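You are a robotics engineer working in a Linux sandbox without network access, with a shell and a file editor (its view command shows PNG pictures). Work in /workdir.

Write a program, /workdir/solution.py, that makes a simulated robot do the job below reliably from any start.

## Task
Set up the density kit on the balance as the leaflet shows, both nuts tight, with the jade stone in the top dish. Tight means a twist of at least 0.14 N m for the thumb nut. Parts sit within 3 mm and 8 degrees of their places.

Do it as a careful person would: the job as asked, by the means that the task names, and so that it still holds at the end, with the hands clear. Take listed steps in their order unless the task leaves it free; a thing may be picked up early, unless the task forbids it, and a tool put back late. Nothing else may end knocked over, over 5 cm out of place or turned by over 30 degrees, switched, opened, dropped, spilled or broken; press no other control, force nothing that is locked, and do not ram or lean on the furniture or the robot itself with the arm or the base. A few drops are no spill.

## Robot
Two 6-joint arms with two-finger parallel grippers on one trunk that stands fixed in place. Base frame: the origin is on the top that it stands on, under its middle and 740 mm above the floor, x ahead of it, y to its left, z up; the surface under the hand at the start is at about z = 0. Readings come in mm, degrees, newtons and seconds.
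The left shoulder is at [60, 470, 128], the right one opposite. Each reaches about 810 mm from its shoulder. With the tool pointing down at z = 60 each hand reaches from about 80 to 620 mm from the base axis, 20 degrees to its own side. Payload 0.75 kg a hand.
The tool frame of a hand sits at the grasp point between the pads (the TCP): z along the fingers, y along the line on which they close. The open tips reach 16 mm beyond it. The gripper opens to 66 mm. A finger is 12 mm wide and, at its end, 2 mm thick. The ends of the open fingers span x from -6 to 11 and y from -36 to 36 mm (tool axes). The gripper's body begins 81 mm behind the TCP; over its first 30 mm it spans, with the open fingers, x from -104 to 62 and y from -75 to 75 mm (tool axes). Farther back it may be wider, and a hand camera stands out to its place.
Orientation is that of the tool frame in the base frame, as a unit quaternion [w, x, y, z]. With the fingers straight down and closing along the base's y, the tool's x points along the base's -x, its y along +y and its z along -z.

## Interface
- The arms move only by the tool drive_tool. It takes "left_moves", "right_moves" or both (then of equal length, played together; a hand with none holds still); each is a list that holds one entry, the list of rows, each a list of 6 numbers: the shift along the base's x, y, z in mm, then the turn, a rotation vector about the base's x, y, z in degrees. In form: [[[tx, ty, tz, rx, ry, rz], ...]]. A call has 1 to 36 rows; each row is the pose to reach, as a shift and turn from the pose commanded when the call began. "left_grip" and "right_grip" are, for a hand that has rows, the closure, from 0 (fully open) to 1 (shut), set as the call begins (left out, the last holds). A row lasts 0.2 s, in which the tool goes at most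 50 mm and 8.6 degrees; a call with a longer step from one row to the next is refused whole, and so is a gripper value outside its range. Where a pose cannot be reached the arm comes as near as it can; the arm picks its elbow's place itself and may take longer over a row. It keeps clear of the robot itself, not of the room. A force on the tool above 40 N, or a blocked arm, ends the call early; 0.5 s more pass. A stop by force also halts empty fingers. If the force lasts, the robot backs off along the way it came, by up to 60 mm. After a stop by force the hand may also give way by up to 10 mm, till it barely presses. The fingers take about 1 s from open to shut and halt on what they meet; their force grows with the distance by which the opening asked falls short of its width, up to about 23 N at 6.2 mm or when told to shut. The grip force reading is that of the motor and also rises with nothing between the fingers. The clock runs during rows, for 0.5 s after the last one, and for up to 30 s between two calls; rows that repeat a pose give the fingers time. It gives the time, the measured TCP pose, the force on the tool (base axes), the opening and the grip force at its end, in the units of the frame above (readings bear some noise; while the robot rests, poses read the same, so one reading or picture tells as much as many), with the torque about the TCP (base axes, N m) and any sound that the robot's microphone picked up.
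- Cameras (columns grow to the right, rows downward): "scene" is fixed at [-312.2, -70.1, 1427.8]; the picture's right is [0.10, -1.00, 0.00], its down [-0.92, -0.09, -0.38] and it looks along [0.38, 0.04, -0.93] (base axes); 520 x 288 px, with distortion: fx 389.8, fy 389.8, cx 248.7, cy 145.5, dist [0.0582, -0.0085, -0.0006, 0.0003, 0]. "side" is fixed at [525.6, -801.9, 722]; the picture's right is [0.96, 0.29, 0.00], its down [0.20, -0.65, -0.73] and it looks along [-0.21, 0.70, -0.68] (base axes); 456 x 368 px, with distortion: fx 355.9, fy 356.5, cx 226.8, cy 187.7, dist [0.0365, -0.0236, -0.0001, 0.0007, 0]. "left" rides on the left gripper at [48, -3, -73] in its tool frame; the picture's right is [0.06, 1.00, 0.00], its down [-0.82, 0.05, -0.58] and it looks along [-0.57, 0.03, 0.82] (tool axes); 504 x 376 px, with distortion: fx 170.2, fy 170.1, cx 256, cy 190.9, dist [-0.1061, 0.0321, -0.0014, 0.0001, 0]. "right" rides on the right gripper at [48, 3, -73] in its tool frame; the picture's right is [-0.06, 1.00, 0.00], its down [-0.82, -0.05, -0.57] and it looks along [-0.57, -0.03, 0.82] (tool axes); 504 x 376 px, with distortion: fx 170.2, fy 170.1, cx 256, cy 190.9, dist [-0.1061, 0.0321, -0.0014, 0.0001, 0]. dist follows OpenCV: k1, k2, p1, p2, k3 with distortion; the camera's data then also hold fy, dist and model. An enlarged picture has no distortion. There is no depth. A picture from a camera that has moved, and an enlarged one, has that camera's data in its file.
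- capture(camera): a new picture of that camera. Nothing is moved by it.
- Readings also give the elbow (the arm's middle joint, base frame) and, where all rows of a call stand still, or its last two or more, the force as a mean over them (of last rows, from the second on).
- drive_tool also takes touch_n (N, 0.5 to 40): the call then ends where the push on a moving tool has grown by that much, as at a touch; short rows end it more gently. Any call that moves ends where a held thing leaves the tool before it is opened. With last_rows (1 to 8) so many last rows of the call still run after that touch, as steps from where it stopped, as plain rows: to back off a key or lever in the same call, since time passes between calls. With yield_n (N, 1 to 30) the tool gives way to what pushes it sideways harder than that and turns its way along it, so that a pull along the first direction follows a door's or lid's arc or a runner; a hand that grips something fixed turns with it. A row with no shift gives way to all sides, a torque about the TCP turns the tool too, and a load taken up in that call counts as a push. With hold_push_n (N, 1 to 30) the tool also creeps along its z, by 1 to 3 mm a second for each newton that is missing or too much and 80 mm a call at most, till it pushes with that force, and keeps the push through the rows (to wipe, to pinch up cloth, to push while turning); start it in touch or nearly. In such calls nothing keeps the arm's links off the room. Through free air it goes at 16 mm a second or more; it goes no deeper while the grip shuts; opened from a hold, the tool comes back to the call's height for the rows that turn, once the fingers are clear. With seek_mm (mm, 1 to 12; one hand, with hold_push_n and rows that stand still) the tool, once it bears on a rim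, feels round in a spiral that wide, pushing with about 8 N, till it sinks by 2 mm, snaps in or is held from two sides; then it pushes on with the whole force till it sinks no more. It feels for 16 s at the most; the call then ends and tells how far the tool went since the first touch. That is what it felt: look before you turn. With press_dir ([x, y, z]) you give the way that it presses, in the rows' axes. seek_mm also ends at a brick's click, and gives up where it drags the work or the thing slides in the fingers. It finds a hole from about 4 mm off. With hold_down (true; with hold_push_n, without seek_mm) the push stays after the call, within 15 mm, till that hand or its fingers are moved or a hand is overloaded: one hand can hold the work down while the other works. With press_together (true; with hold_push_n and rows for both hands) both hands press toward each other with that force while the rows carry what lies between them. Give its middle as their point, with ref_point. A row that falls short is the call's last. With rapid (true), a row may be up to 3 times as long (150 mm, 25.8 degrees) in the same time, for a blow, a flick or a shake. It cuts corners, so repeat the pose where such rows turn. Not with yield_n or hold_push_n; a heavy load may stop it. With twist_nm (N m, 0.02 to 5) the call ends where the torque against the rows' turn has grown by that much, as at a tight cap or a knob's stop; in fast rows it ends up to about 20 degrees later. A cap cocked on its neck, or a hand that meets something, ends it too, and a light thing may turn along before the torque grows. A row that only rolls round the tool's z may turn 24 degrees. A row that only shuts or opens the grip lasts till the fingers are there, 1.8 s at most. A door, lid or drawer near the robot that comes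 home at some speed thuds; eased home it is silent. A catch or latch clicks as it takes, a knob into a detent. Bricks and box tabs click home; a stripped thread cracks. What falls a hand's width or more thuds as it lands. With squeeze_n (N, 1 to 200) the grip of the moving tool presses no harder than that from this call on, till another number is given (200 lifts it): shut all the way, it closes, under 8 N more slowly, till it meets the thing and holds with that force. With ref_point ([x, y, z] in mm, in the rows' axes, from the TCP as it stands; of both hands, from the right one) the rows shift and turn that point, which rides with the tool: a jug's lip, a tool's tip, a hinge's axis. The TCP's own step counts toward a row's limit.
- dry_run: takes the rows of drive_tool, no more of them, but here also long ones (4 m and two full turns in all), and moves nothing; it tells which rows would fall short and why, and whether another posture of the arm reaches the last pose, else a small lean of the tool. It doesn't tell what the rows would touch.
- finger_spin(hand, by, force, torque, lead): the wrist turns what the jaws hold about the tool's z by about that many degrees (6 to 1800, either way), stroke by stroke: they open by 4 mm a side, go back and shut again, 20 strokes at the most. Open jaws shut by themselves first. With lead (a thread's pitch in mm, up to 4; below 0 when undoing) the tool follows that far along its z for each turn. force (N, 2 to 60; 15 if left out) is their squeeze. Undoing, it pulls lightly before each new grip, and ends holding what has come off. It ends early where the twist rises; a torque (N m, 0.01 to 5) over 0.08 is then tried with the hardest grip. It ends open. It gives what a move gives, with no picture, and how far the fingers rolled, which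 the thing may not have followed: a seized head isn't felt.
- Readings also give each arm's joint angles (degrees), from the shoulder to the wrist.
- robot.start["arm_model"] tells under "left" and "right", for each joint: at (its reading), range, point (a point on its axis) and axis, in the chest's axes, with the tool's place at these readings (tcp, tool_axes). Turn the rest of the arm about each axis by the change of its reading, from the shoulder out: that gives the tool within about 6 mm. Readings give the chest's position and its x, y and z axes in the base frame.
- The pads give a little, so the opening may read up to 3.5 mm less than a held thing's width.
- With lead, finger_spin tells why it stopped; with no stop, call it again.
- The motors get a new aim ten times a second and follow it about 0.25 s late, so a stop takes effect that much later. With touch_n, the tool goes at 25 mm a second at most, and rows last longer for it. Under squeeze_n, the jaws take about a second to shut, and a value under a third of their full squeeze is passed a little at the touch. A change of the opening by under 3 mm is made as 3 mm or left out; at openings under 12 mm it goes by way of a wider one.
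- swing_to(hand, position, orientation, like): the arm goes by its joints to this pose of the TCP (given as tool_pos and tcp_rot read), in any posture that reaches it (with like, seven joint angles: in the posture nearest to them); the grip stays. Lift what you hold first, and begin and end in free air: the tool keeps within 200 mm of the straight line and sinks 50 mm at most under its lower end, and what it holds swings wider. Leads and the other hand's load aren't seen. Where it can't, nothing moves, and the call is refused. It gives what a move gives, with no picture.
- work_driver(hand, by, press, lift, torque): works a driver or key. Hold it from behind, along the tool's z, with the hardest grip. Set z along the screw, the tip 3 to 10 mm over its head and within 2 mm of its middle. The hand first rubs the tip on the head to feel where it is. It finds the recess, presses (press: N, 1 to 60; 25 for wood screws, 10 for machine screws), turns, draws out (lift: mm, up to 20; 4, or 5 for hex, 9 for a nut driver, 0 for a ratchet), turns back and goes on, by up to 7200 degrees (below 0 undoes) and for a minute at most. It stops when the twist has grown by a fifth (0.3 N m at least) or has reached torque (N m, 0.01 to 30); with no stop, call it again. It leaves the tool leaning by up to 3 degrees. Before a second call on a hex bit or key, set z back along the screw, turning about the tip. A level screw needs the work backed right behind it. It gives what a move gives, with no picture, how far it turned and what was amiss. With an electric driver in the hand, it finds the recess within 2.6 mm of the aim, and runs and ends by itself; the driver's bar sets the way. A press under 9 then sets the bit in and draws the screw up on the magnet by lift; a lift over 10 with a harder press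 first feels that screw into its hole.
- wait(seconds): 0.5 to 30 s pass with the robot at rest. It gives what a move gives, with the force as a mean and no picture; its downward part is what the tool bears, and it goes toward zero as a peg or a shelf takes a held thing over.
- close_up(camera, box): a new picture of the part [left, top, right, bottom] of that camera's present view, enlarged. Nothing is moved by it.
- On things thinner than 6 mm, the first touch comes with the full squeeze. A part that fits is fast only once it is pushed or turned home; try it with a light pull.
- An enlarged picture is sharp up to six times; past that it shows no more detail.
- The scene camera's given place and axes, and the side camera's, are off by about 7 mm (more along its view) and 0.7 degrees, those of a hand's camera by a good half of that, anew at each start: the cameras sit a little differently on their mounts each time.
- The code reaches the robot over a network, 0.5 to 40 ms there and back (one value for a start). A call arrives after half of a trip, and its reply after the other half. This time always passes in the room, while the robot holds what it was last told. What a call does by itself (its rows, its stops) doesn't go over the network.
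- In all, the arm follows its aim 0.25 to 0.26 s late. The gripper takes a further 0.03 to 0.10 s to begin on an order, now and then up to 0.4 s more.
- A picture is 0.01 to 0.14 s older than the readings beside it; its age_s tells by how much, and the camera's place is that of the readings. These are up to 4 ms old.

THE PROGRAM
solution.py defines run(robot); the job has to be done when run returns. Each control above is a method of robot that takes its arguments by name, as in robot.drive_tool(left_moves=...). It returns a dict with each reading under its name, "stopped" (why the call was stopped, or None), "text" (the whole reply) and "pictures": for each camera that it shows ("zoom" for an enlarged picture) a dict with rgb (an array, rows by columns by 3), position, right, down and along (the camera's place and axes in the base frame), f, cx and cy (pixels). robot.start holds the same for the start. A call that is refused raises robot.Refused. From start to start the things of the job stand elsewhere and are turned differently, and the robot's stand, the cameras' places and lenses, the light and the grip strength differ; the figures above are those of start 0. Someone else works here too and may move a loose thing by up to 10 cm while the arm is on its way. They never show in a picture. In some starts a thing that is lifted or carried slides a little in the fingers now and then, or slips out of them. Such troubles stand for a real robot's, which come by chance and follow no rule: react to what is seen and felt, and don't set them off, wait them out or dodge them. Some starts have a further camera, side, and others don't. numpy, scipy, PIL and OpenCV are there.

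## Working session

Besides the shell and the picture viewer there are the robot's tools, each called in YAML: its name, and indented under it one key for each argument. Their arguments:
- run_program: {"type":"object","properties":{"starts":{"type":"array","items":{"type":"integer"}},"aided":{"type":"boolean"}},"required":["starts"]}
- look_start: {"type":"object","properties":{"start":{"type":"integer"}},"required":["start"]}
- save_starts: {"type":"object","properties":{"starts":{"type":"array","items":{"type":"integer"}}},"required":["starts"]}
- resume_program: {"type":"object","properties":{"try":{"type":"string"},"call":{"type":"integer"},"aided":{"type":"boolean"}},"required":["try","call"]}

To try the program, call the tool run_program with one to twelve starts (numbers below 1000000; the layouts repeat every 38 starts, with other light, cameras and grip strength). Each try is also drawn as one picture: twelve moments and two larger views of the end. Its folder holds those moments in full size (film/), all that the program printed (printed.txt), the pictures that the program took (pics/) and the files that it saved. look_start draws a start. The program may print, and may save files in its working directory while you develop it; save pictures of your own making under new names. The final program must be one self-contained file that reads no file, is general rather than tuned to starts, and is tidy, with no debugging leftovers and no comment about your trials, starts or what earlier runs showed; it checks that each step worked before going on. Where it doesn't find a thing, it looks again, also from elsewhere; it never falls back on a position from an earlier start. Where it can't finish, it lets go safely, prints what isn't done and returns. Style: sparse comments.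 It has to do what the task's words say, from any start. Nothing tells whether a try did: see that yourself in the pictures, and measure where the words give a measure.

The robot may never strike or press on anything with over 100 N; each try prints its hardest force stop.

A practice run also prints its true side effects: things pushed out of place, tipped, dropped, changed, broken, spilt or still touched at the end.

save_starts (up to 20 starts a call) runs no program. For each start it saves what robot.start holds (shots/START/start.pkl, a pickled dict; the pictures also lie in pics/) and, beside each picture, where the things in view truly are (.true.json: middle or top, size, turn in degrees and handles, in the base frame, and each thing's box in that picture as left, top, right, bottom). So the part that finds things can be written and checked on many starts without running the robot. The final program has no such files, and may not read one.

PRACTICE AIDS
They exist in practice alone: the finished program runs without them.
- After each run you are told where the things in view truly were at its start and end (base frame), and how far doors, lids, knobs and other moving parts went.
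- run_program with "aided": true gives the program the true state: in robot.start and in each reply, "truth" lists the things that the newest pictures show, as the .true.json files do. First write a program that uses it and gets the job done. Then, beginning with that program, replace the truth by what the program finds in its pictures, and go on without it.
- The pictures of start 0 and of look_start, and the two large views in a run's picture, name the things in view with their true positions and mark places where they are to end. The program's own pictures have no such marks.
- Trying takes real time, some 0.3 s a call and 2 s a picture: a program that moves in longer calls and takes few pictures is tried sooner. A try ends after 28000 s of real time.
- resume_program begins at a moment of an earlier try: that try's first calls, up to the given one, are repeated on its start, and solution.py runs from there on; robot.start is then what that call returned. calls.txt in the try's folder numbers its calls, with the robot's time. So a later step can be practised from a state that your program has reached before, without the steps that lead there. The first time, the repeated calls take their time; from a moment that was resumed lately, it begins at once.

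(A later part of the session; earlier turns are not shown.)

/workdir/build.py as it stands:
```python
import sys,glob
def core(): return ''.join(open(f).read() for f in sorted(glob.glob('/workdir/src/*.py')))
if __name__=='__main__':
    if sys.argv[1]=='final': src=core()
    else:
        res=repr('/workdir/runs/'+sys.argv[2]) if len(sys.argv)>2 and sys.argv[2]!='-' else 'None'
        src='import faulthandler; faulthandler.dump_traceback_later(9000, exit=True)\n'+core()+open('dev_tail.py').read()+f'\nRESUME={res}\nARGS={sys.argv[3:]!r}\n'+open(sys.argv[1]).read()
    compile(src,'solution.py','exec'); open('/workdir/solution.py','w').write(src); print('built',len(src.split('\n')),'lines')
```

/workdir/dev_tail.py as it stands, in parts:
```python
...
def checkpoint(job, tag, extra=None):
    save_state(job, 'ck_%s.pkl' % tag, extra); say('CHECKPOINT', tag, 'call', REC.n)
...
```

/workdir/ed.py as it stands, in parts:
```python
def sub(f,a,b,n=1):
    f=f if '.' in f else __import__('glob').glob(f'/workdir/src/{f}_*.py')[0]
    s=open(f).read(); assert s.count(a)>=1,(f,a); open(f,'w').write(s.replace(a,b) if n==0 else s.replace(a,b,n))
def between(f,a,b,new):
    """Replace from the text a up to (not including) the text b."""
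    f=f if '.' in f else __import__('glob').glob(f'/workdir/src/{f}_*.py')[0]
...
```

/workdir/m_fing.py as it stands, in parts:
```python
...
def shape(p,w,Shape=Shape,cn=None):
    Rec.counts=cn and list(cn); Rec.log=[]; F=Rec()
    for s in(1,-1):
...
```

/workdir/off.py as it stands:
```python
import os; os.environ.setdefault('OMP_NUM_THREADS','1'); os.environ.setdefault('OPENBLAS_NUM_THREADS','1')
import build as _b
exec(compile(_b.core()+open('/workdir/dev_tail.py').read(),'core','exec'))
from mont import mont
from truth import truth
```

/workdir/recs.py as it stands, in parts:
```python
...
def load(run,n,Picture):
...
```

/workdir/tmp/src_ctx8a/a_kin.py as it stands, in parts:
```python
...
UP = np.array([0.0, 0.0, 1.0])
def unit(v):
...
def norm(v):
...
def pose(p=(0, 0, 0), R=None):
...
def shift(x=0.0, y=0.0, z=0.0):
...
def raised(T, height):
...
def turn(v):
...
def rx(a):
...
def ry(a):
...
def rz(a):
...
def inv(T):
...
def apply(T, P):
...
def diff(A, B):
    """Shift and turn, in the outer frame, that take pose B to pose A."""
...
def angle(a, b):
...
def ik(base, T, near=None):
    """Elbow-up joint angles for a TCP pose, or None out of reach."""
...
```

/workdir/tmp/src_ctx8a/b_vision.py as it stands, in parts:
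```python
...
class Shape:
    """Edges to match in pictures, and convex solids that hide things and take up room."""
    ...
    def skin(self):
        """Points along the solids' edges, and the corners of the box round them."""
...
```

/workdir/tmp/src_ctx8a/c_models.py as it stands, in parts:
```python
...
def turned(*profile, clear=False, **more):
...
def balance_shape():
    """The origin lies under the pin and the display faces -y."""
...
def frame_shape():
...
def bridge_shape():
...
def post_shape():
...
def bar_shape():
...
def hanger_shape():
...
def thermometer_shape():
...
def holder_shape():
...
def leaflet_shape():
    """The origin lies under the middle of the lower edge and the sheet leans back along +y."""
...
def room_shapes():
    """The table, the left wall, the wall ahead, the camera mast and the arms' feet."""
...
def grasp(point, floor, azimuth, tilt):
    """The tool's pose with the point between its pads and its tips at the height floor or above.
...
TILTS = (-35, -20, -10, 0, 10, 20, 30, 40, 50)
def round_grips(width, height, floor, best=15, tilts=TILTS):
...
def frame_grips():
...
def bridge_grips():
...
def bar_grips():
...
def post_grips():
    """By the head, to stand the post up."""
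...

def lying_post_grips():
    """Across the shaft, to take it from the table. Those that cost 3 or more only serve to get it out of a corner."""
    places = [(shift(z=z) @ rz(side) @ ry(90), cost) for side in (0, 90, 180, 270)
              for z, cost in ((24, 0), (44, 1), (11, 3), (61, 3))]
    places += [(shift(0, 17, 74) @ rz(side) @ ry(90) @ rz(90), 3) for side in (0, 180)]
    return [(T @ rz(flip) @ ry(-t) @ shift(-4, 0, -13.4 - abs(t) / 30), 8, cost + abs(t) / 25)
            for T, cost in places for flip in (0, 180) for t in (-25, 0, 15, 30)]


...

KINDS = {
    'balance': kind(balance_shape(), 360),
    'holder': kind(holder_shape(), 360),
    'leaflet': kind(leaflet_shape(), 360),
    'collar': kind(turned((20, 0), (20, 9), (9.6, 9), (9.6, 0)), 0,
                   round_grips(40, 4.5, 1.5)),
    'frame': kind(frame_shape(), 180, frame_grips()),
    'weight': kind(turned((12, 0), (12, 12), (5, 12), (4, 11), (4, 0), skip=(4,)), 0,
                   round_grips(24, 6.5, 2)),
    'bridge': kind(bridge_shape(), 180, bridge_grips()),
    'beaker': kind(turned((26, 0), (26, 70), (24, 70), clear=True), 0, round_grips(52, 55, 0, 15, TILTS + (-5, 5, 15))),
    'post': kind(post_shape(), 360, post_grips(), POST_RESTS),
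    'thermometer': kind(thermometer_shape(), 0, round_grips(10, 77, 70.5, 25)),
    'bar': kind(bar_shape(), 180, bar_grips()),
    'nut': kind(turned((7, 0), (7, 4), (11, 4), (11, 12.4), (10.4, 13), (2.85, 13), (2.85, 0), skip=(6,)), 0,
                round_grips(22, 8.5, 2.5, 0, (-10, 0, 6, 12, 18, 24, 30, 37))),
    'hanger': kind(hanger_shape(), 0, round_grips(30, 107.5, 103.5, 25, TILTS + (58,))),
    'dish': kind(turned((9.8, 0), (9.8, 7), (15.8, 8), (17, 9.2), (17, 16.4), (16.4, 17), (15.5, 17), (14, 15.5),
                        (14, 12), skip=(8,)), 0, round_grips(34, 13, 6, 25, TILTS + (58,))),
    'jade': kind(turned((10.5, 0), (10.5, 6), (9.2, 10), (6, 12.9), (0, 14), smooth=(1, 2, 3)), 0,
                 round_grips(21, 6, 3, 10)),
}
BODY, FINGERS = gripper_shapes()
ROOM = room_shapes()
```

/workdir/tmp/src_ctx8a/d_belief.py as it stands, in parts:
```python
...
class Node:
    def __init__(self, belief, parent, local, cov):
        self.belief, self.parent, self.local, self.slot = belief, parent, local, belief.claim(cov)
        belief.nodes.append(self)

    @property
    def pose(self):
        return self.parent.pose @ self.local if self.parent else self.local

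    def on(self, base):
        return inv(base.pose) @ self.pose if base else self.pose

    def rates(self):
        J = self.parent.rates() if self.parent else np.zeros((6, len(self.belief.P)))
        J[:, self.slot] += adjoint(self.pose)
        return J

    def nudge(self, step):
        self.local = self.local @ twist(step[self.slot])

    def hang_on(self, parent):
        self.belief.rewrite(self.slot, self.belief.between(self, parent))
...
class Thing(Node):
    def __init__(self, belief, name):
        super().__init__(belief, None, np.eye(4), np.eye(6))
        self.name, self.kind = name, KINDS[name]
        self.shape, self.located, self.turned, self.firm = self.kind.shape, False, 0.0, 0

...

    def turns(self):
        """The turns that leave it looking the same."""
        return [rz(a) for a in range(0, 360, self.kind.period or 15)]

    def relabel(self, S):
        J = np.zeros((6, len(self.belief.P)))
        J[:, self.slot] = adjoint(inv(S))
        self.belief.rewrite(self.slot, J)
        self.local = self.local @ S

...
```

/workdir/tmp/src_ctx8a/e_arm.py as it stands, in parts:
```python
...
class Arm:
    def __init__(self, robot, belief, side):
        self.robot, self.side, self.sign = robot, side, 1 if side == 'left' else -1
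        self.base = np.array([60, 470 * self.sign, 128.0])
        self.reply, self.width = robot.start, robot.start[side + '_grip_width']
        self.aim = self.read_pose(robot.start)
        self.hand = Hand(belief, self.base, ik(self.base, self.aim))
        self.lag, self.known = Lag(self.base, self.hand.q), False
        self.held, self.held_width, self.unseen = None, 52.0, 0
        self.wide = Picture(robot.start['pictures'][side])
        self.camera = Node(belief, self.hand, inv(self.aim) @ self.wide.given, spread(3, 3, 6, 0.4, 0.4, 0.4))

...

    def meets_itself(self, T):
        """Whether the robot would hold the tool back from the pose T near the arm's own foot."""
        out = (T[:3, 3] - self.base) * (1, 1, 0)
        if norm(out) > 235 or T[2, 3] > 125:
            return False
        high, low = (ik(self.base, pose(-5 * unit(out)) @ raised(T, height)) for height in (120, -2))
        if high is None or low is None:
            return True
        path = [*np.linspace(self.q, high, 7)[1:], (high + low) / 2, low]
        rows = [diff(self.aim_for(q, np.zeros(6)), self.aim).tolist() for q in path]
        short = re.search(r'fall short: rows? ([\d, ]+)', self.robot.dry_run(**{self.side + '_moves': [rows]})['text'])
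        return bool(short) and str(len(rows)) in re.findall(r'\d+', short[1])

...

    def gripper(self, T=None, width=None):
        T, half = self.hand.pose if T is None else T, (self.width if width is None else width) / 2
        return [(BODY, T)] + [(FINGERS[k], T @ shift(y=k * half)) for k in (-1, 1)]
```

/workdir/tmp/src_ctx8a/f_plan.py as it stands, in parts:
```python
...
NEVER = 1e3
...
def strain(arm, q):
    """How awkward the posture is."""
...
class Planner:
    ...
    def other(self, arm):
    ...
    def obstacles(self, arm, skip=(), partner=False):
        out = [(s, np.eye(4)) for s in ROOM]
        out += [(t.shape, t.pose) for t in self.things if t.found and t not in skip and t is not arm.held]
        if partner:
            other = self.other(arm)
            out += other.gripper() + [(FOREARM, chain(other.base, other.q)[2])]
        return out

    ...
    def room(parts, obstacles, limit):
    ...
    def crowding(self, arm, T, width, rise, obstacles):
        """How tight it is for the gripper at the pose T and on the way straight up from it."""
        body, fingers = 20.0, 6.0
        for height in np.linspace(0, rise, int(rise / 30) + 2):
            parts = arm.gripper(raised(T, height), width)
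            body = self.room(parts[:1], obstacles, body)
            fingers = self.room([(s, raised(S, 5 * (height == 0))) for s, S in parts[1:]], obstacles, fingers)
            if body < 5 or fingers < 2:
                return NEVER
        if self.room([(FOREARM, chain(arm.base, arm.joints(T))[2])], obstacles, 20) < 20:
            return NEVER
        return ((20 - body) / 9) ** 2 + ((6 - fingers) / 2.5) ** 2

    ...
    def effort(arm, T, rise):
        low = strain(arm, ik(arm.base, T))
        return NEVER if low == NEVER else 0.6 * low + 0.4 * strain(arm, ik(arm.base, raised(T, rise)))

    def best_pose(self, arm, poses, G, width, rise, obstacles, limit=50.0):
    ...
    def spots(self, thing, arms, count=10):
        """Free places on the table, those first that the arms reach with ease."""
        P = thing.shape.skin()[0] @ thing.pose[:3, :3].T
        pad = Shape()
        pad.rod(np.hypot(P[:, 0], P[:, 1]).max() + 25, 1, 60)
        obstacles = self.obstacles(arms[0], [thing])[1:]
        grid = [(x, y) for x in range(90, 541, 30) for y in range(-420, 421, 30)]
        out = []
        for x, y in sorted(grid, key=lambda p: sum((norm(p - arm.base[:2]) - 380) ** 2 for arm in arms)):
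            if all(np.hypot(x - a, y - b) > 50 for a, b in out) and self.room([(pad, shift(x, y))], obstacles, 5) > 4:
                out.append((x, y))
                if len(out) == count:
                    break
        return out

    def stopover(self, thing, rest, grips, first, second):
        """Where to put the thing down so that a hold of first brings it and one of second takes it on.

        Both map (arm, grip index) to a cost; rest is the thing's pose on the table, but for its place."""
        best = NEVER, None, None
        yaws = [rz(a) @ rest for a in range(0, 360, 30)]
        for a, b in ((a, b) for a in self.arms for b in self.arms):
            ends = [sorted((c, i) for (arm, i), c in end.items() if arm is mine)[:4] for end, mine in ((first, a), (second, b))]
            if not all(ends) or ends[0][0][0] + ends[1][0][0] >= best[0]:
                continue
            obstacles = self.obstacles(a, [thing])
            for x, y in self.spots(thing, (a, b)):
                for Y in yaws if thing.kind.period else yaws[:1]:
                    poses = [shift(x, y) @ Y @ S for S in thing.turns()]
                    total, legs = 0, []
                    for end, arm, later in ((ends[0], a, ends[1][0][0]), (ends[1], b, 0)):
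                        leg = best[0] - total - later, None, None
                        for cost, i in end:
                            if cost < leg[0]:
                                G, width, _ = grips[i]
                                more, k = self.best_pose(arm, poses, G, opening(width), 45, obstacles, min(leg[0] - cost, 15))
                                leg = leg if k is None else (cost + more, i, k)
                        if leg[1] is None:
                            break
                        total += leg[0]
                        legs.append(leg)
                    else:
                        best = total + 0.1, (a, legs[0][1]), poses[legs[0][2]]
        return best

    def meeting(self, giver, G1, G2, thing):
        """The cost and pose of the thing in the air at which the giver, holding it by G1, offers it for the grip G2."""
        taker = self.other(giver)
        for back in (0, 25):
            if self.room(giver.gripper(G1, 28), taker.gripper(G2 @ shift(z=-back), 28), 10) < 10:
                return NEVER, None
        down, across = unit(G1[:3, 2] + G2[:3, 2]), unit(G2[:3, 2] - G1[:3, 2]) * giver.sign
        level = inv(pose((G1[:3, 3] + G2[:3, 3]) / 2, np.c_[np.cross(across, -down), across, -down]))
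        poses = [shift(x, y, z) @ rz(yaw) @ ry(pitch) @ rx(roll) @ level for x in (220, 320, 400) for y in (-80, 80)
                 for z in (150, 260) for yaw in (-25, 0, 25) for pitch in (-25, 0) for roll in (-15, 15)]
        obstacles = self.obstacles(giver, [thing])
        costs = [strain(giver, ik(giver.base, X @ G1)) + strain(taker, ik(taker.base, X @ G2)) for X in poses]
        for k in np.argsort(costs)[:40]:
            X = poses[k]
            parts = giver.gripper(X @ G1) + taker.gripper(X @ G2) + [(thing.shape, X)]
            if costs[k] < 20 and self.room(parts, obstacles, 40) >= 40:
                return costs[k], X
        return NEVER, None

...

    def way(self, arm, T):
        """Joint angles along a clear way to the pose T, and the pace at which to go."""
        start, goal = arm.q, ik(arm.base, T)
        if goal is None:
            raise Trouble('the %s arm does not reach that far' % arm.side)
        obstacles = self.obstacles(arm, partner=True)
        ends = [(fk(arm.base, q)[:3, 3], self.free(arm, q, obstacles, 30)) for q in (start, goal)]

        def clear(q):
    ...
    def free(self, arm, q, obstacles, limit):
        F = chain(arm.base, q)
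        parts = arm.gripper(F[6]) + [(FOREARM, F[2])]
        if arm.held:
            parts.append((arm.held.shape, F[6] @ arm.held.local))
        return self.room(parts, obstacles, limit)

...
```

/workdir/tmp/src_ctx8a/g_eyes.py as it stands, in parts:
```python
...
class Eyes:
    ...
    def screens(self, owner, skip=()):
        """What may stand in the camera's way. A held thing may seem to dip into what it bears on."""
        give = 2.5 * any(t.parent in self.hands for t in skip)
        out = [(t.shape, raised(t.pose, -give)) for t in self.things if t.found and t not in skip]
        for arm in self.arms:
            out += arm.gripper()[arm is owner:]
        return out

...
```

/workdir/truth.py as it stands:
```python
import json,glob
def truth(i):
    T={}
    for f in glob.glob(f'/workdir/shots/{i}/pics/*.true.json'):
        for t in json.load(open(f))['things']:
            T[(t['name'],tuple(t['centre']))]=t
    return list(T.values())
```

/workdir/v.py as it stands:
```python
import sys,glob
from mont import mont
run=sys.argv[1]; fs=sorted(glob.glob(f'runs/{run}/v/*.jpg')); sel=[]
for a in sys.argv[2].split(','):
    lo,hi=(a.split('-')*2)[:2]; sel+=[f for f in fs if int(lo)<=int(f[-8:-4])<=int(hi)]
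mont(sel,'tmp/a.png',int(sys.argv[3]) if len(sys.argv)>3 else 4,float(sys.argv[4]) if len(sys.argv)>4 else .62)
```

```bash
cd /workdir && python3 - <<'E'
from off import *
import re,glob
for r,n in ((0,678),(1,738),(2,776),(6,692),(7,759),(10,752),(11,868),(18,685)):
    fs=sorted(glob.glob(f'runs/015_start{r}/m/*.pkl')); 
    out=[]
    for f in fs:
        k=int(f[-8:-4])
        if n-14<=k<=n:
            st=pickle.load(open(f,'rb')); R={x['name']:x for x in st['recs']}
            if 'jade' in R:
                H=[h for h in st['hands'] if h[0]==st['side']][0][1]; D=dict(st['things']).get('dish')
                T=R['jade']['T']; W=st['C']
                d=(W@T)[:3,3]-(W@D)[:3,3]; Hw=W@H; ex=unit(Hw[:3,0]*(1,1,0)); ey=unit(Hw[:3,1]*(1,1,0))
                out.append('%d: x%.1f y%.1f z%.1f (%.2f) tip%.1f'%(k,d@ex,d@ey,d[2],R['jade']['score'],(apply(Hw,(4,0,16))-(W@T)[:3,3])[2]))
    print(r,'tilt %.0f'%angle(Hw[:3,2],-UP),out[-2:])
L=pickle.load(open('runs/015_start7/calls.pkl','rb'))
for n,name,k,r in L:
    if 755<=n<=758: print(n,name,r['left_tool_pos'],r['left_grip_width'])
E
python3 v.py 015_start7 754,759 2 0.8 >/dev/null
```

```text
0 tilt 31 ['673: x0.6 y-0.4 z22.4 (0.74) tip4.1', '678: x2.9 y-0.4 z11.9 (0.71) tip39.7']
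1 tilt 22 ['733: x-0.7 y0.4 z23.6 (0.67) tip3.7', '738: x0.3 y1.4 z11.9 (0.69) tip38.3']
2 tilt 32 ['767: x0.4 y-0.5 z25.9 (0.74) tip6.0', '776: x2.7 y-0.7 z11.4 (0.79) tip39.0']
6 tilt 25 ['687: x0.2 y0.4 z23.6 (0.67) tip4.8', '692: x-0.6 y-1.8 z11.6 (0.69) tip40.6']
7 tilt 42 ['754: x-0.2 y1.0 z22.9 (0.57) tip7.4', '759: x2.3 y3.3 z11.3 (0.64) tip41.2']
10 tilt 31 ['745: x-0.3 y2.0 z25.1 (0.58) tip5.0', '752: x-1.5 y2.1 z11.8 (0.62) tip37.4']
11 tilt 23 ['863: x-0.7 y0.1 z22.6 (0.73) tip4.6', '868: x2.8 y-1.3 z11.6 (0.79) tip34.7']
18 tilt 33 ['680: x-0.7 y0.2 z23.4 (0.65) tip7.0', '685: x3.3 y1.3 z12.3 (0.72) tip41.3']
755 drive_tool [363.9, -56.1, 238.4] 19.1
756 drive_tool [363.9, -56.0, 237.2] 19.1
757 drive_tool [363.9, -55.8, 237.3] 33.1
758 drive_tool [364.6, -56.0, 268.5] 33.1
```

View /workdir/tmp/a.png

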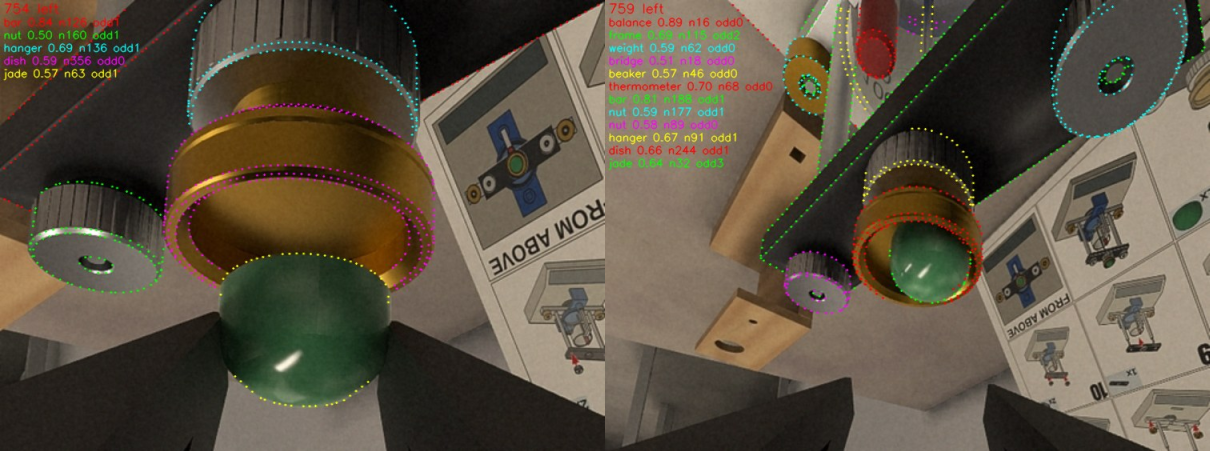

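```bash
cd /workdir && cat ed.py build.py && sed -n 104,153p src/a_kin.py
```

```text
def sub(f,a,b,n=1):
    f=f if '.' in f else __import__('glob').glob(f'/workdir/src/{f}_*.py')[0]
    s=open(f).read(); assert s.count(a)>=1,(f,a); open(f,'w').write(s.replace(a,b) if n==0 else s.replace(a,b,n))
def between(f,a,b,new):
    """Replace from the text a up to (not including) the text b."""
    f=f if '.' in f else __import__('glob').glob(f'/workdir/src/{f}_*.py')[0]
    s=open(f).read(); i=s.index(a); j=len(s) if b is None else s.index(b,i+1); open(f,'w').write(s[:i]+new+s[j:])
import sys,glob
def core(): return ''.join(open(f).read() for f in sorted(glob.glob('/workdir/src/*.py')))
if __name__=='__main__':
    if sys.argv[1]=='final': src=core()
    else:
        res=repr('/workdir/runs/'+sys.argv[2]) if len(sys.argv)>2 and sys.argv[2]!='-' else 'None'
        src='import faulthandler; faulthandler.dump_traceback_later(9000, exit=True)\n'+core()+open('dev_tail.py').read()+f'\nRESUME={res}\nARGS={sys.argv[3:]!r}\n'+open(sys.argv[1]).read()
    compile(src,'solution.py','exec'); open('/workdir/solution.py','w').write(src); print('built',len(src.split('\n')),'lines')
# ---------------------------------------------------------------- the arms' geometry
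UPPER, FORE, HAND = (59.55, 0, 300.0), 300.0, 199.7
Q_LOW = np.array([-175, -104, 2, -175, -105, -175.0])
Q_HIGH = np.array([175, 70, 178, 175, 126, 175.0])


def chain(base, q):
    """Frames of the six joints and of the TCP."""
    out, T = [], pose(base)
    for step in (rz(q[0]), ry(q[1]), pose(UPPER) @ ry(q[2]), shift(z=FORE) @ rz(q[3]), ry(q[4]), rz(q[5]),
                 shift(z=HAND)):
        T = T @ step
        out.append(T)
    return out


def fk(base, q):
    return chain(base, q)[-1]


def jacobian(base, q):
    """TCP shift (mm) and turn (degrees) for one degree of each joint."""
    F = chain(base, q)
    axes = np.array([F[j][:3, k] for j, k in enumerate((2, 1, 1, 2, 1, 2))])
    arms = F[6][:3, 3] - np.array([f[:3, 3] for f in F[:6]])
    return np.vstack([np.radians(np.cross(axes, arms)).T, axes.T])


def ik(base, T, near=None):
    """Elbow-up joint angles for a TCP pose, or None out of reach."""
    w = T[:3, 3] - HAND * T[:3, 2] - base
    up, r, d = np.hypot(UPPER[0], UPPER[2]), np.hypot(w[0], w[1]), norm(w)
    if not 60 < d < up + FORE - 0.2:
        return None
    inner = np.degrees(np.arccos((up * up + d * d - FORE * FORE) / (2 * up * d)))
    bend = 180 - np.degrees(np.arccos((up * up + FORE * FORE - d * d) / (2 * up * FORE)))
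    crook = np.degrees(np.arctan2(UPPER[0], UPPER[2]))
    q1 = np.degrees(np.arctan2(w[1], w[0]))
    q2 = np.degrees(np.arctan2(r, w[2])) - inner - crook
    q3 = bend + crook
    M = (rz(q1) @ ry(q2 + q3))[:3, :3].T @ T[:3, :3]
    q5 = np.degrees(np.arccos(np.clip(M[2, 2], -1, 1)))
    q4 = np.degrees(np.arctan2(M[1, 2], M[0, 2]))
    q6 = np.degrees(np.arctan2(M[2, 1], -M[2, 0]))
    q = np.array([q1, q2, q3, q4, q5, q6])
    if near is not None:
        if near[4] < 0:
            q[3:] = q4 + 180, -q5, q6 + 180
        q[[3, 5]] = near[[3, 5]] + wrap(q[[3, 5]] - near[[3, 5]])
    return q
```

```bash
cd /workdir && cat > tmp/e1.py <<'E'
from ed import *
between('c','def lying_post_grips','KINDS = {','''def lying(shape, R):
    """The pose in which the shape, turned by R, lies on the table with its middle over the origin."""
    P = apply(R, shape.skin()[0])
    return pose(-np.r_[(P.min(0) + P.max(0))[:2] / 2, P[:, 2].min()]) @ R


def kind(shape, period, grips=(), falls=(), handles=(), rests=(np.eye(4),)):
    """A period of 0 marks a round thing, else it is the turn after which the thing looks the same.

    Falls are the turns in which it may lie after a fall. A lying thing is taken by a handle: a point, the axis along
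    which the fingers close, a width and a cost. Those that cost 3 or more only serve to get it out of a corner."""
    return SimpleNamespace(shape=shape, period=period, turns=[rz(a) for a in range(0, 360, period or 15)], grips=list(grips),
                           rests=list(rests), falls=[lying(shape, R) for R in falls], handles=handles)


def round_kind(shape, grips, falls, *handles, **more):
    return kind(shape, 0, grips, [ry(a) for a in falls], [((0, 0, z), 1, *rest) for z, *rest in handles], **more)


POST_RESTS = [shift(0, 39, 4) @ rx(90)] + [shift(12 * k, 39, 4) @ rx(88.8) @ rz(90 * k) for k in (-1, 1)]
POST_RESTS.append(shift(0, 39, 3.7) @ rx(69.2) @ rz(180))
POST_HANDLES = [((0, 0, z), axis, 8, cost) for z, cost in ((24, 0), (44, 1), (11, 3), (61, 3)) for axis in (0, 1)]
POST_HANDLES += [((0, 17, 74), axis, 8, 3) for axis in (0, 2)]
FRAME_HANDLES = [((0, 0, 6), 2, 12, 0)] + [((x, 0, 50), 0, 10, 2) for x in (-50, 50)]
BRIDGE_HANDLES = [((0, y * k, z), axis, width, cost) for k in (-1, 1)
                  for y, z, axis, width, cost in ((43, 37, 0, 40, 0), (43, 44.6, 2, 21, 1), (58, 20, 1, 8, 2))]

''')
between('c','KINDS = {','BODY, FINGERS','''KINDS = {
    'balance': kind(balance_shape(), 360),
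    'holder': kind(holder_shape(), 360),
    'leaflet': kind(leaflet_shape(), 360),
    'collar': round_kind(turned((20, 0), (20, 9), (9.6, 9), (9.6, 0)), round_grips(40, 4.5, 1.5), [90], (4.5, 40, 0)),
    'frame': kind(frame_shape(), 180, frame_grips(), [rx(94.4)], FRAME_HANDLES),
    'weight': round_kind(turned((12, 0), (12, 12), (5, 12), (4, 11), (4, 0), skip=(4,)), round_grips(24, 6.5, 2),
                         [90], (5, 24, 0)),
    'bridge': kind(bridge_shape(), 180, bridge_grips(), [ry(72.2), rx(90), rx(180)], BRIDGE_HANDLES),
    'beaker': round_kind(turned((26, 0), (26, 70), (24, 70), clear=True), round_grips(52, 55, 0, 15, TILTS + (-5, 5, 15)),
                         [90, 180], (18, 52, 0)),
    'post': kind(post_shape(), 360, post_grips(), (), POST_HANDLES, POST_RESTS),
    'thermometer': round_kind(thermometer_shape(), round_grips(10, 77, 70.5, 25), [87.7],
                              (45, 4.4, 0), (25, 4.4, 1), (76, 10, 3), rests=()),
    'bar': kind(bar_shape(), 180, bar_grips(), [rx(90)], [((x, 0, 5), 2, 10, 0) for x in (-30, 30)]),
    'nut': round_kind(turned((7, 0), (7, 4), (11, 4), (11, 12.4), (10.4, 13), (2.85, 13), (2.85, 0), skip=(6,)),
                      round_grips(22, 8.5, 2.5, 0, (-10, 0, 6, 12, 18, 24, 30, 37)), [90, 180], (8, 22, 0)),
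    'hanger': round_kind(hanger_shape(), round_grips(30, 107.5, 103.5, 25, TILTS + (58,)), [86.6],
                         (80, 3, 0), (65, 3, 2), (107, 30, 3), rests=()),
    'dish': round_kind(turned((9.8, 0), (9.8, 7), (15.8, 8), (17, 9.2), (17, 16.4), (16.4, 17), (15.5, 17), (14, 15.5),
                              (14, 12), skip=(8,)), round_grips(34, 13, 6, 25, TILTS + (58,)), [52, 90, 180], (12, 34, 0)),
    'jade': round_kind(turned((10.5, 0), (10.5, 6), (9.2, 10), (6, 12.9), (0, 14), smooth=(1, 2, 3)),
                       round_grips(21, 6, 4, 10), [90, 180], (3.5, 21, 0)),
}
''')
sub('c','''ROOM = room_shapes()
''','''ROOM = room_shapes()


def gripper(T, width):
    return [(BODY, T)] + [(FINGERS[k], T @ shift(y=k * width / 2)) for k in (-1, 1)]
''')
between('e','    def gripper(self',None,'''    @property
    def parts(self):
        return gripper(self.hand.pose, self.width)
''')
between('d','    def turns(self)','    def relabel','''    @property
    def middle(self):
        return apply(self.pose, np.mean(self.shape.skin()[1:], axis=0))

    def turns(self):
        """The turns about the vertical that leave it looking the same."""
        return self.kind.turns[:None if abs(self.pose[2, 2]) > 0.9 else 1]

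''')
sub('d','self.located, self.turned, self.firm = self.kind.shape, False, 0.0, 0','self.located, self.fell, self.turned, self.firm = self.kind.shape, False, False, 0.0, 0')
# planner
sub('f','other.gripper() +','other.parts +')
sub('f','parts = arm.gripper(raised(T, height), width)','parts = gripper(raised(T, height), width)')
sub('f','parts = arm.gripper(F[6]) +','parts = gripper(F[6], arm.width) +')
sub('f','''        return NEVER if low == NEVER else 0.6 * low + 0.4 * strain(arm, ik(arm.base, raised(T, rise)))
''','''        if low == NEVER:
            return NEVER
        failed = sum(max(0, 6 - norm(d[3:]) / 5) for d in (diff(T, S) for S in arm.misses) if norm(d[:3]) < 30)
        return 0.6 * low + 0.4 * strain(arm, ik(arm.base, raised(T, rise))) + failed
''')
sub('f','''        P = thing.shape.skin()[0] @ thing.pose[:3, :3].T
        pad = Shape()
''','''        P = apply(lying(thing.shape, pose(R=thing.pose[:3, :3])), thing.shape.skin()[0])
        pad = Shape()
''')
sub('f','''    def stopover(self, thing, rest, grips, first, second):
        """Where to put the thing down so that a hold of first brings it and one of second takes it on.

        Both map (arm, grip index) to a cost; rest is the thing's pose on the table, but for its place."""
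        best = NEVER, None, None
        yaws = [rz(a) @ rest for a in range(0, 360, 30)]
''','''    def stopover(self, thing, grips, first, second):
        """Where to put the thing down so that a hold of first brings it and one of second takes it on.

        Both map (arm, grip index) to a cost."""
        best, rest = (NEVER, None, None), lying(thing.shape, pose(R=thing.pose[:3, :3]))
        yaws = [rz(a) @ rest for a in range(0, 360, 30 if len(thing.turns()) < 3 else 360)]
''')
sub('f','for Y in yaws if thing.kind.period else yaws[:1]:','for Y in yaws:')
between('f','    def meeting(self','    def way(self','''    def takes(self, thing):
        """Grips from above on a thing that does not stand upright."""
        X, grips = thing.pose, []
        floor = apply(X, thing.shape.skin()[0])[:, 2].min() + 0.8
        for point, axis, width, cost in thing.kind.handles:
            p = apply(X, point)
            for across in (X[:3, axis], -X[:3, axis]):
                for tilt in (-25, 0, 15, 30, 42) if abs(across[2]) < 0.4 else ():
                    T = grasp(p, max(floor, p[2] - 6), np.degrees(np.arctan2(-across[0], across[1])), tilt)
                    G = inv(X) @ pose(p) @ turn(np.degrees(np.cross(T[:3, 1], across))) @ pose(-p) @ T
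                    coming = [part for back in (0, 15, 30) for part in gripper(G @ shift(z=-back), width + 10)]
                    if self.room(coming, [(thing.shape, np.eye(4))], 2) > 1:
                        grips.append((G, width, cost + abs(tilt) / 25))
        return grips

    def clash(self, *grips):
        """How awkward two grips on one thing are together, as either hand comes or leaves with its fingers open."""
        least = 10
        for backs in ((0, 0), (0, 1), (1, 0), (0, 12), (12, 0), (0, 28), (28, 0)):
            hands = [gripper(G @ shift(z=-back), w + (14 if back else -1.5)) for (G, w), back in zip(grips, backs)]
            least = self.room(*hands, least)
            if least < 2.5:
                return NEVER
        return ((10 - least) / 4) ** 2 + ((angle(*[G[:3, 2] for G, _ in grips]) - 95) / 40) ** 2

    def meeting(self, giver, G1, G2, thing):
        """The cost and pose of the thing in the air at which the giver, holding it by G1, offers it for the grip G2."""
        taker, across = self.other(giver), unit(G2[:3, 2] - G1[:3, 2]) * giver.sign
        down = unit(G1[:3, 2] + G2[:3, 2])
        level = inv(pose((G1[:3, 3] + G2[:3, 3]) / 2, np.c_[np.cross(across, -down), across, -down]))
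        poses = [shift(x, y, z) @ rz(yaw) @ ry(pitch) @ rx(roll) @ level for x in (220, 320, 400) for y in (-80, 80)
                 for z in (150, 260, 360) for yaw in (-25, 0, 25) for pitch in (-50, -25, 0) for roll in (-15, 15)]
        obstacles = self.obstacles(giver, [thing])
        costs = [strain(giver, ik(giver.base, X @ G1)) + strain(taker, ik(taker.base, X @ G2)) + X[2, 3] / 300 for X in poses]
        for k in np.argsort(costs)[:60]:
            X = poses[k]
            parts = gripper(X @ G1, 66) + gripper(X @ G2, 66) + [(thing.shape, X)]
            if costs[k] < 20 and self.room(parts, obstacles, 40) >= 40:
                return costs[k], X
        return NEVER, None

    def meetings(self, thing, takes, onward):
        """For each arm and take, the best way to pass the thing on to one of the other arm's grips of onward."""
        spins, grips, out = thing.kind.turns[::1 if thing.kind.period else 6], thing.kind.grips, {}
        for giver in self.arms:
            last = sorted((c, i) for (arm, i), c in onward.items() if arm is not giver)[:9]
            for j, (G, width, first) in enumerate(takes):
                pairs = [(cost + self.clash((G, width), (S @ grips[i][0], grips[i][1])), i, k)
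                         for cost, i in last for k, S in enumerate(spins) if first < 3]
                for cost, i, k in sorted(pairs)[:3]:
                    more, X = self.meeting(giver, G, spins[k] @ grips[i][0], thing) if cost < NEVER else (NEVER, None)
                    if first + cost + more / 2 < out.get((giver, j), (50,))[0]:
                        out[giver, j] = first + cost + more / 2, i, spins[k], X
        return out

    def view(self, arm, point, distance, taken=(), floor=0, merit=None):
        """The cost and pose from which the hand's camera sees the point, unlike the poses taken."""
        obstacles, options = self.obstacles(arm), []
        for azimuth in range(0, 360, 20):
            for tilt in (-10, 5, 20, 35, 50):
                R = rz(azimuth) @ ry(180 - tilt)
                T = pose(point) @ R @ ry(-12) @ shift(z=-distance) @ ry(12) @ shift(-48, 0, 73)
                alike = sum(max(0, 1 - norm(diff(T, S)[3:]) / 90) for S in taken)
                cost = strain(arm, ik(arm.base, T))
                if cost < NEVER and T[2, 3] > floor:
                    options.append((cost + 6 * alike + (tilt / 70) ** 2 - (merit(T) if merit else 0), T))
        for cost, T in sorted(options, key=lambda o: o[0]):
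            if self.room(gripper(T, 66), obstacles, 35) >= 35:
                return cost, T
        return NEVER, None

''')
# arm
sub('e','self.held, self.held_width, self.unseen = None, 52.0, 0','self.held, self.held_width, self.unseen, self.misses = None, 52.0, 0, []')
between('e','    def meets_itself','        if high is None or low','''    def meets_itself(self, T):
        """Whether the robot would hold the tool back from the pose T near the arm's own foot or the mast."""
        out = min(((T[:3, 3] - foot) * (1, 1, 0) for foot in (self.base, np.zeros(3))), key=norm)
        if norm(out) > 235 or T[2, 3] > 125:
            return False
        high, low = (ik(self.base, pose(-5 * unit(out)) @ raised(T, height)) for height in (120, -2))
''')
sub('g','out += arm.gripper()[arm is owner:]','out += arm.parts[arm is owner:]')
E
python3 tmp/e1.py 2>&1 || PYTHONPATH=. python3 tmp/e1.py; grep -n "gripper(" src/*.py | grep -v "def " | cut -c1-140
```

```text
src/e_arm.py:214:        return gripper(self.hand.pose, self.width)
src/f_plan.py:51:            parts = gripper(raised(T, height), width)
src/f_plan.py:173:                    coming = [part for back in (0, 15, 30) for part in gripper(G @ shift(z=-back), width + 10)]
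src/f_plan.py:182:            hands = [gripper(G @ shift(z=-back), w + (14 if back else -1.5)) for (G, w), back in zip(grips, backs)]
src/f_plan.py:199:            parts = gripper(X @ G1, 66) + gripper(X @ G2, 66) + [(thing.shape, X)]
src/f_plan.py:230:            if self.room(gripper(T, 66), obstacles, 35) >= 35:
src/f_plan.py:302:        parts = gripper(F[6], arm.width) + [(FOREARM, F[2])]
```

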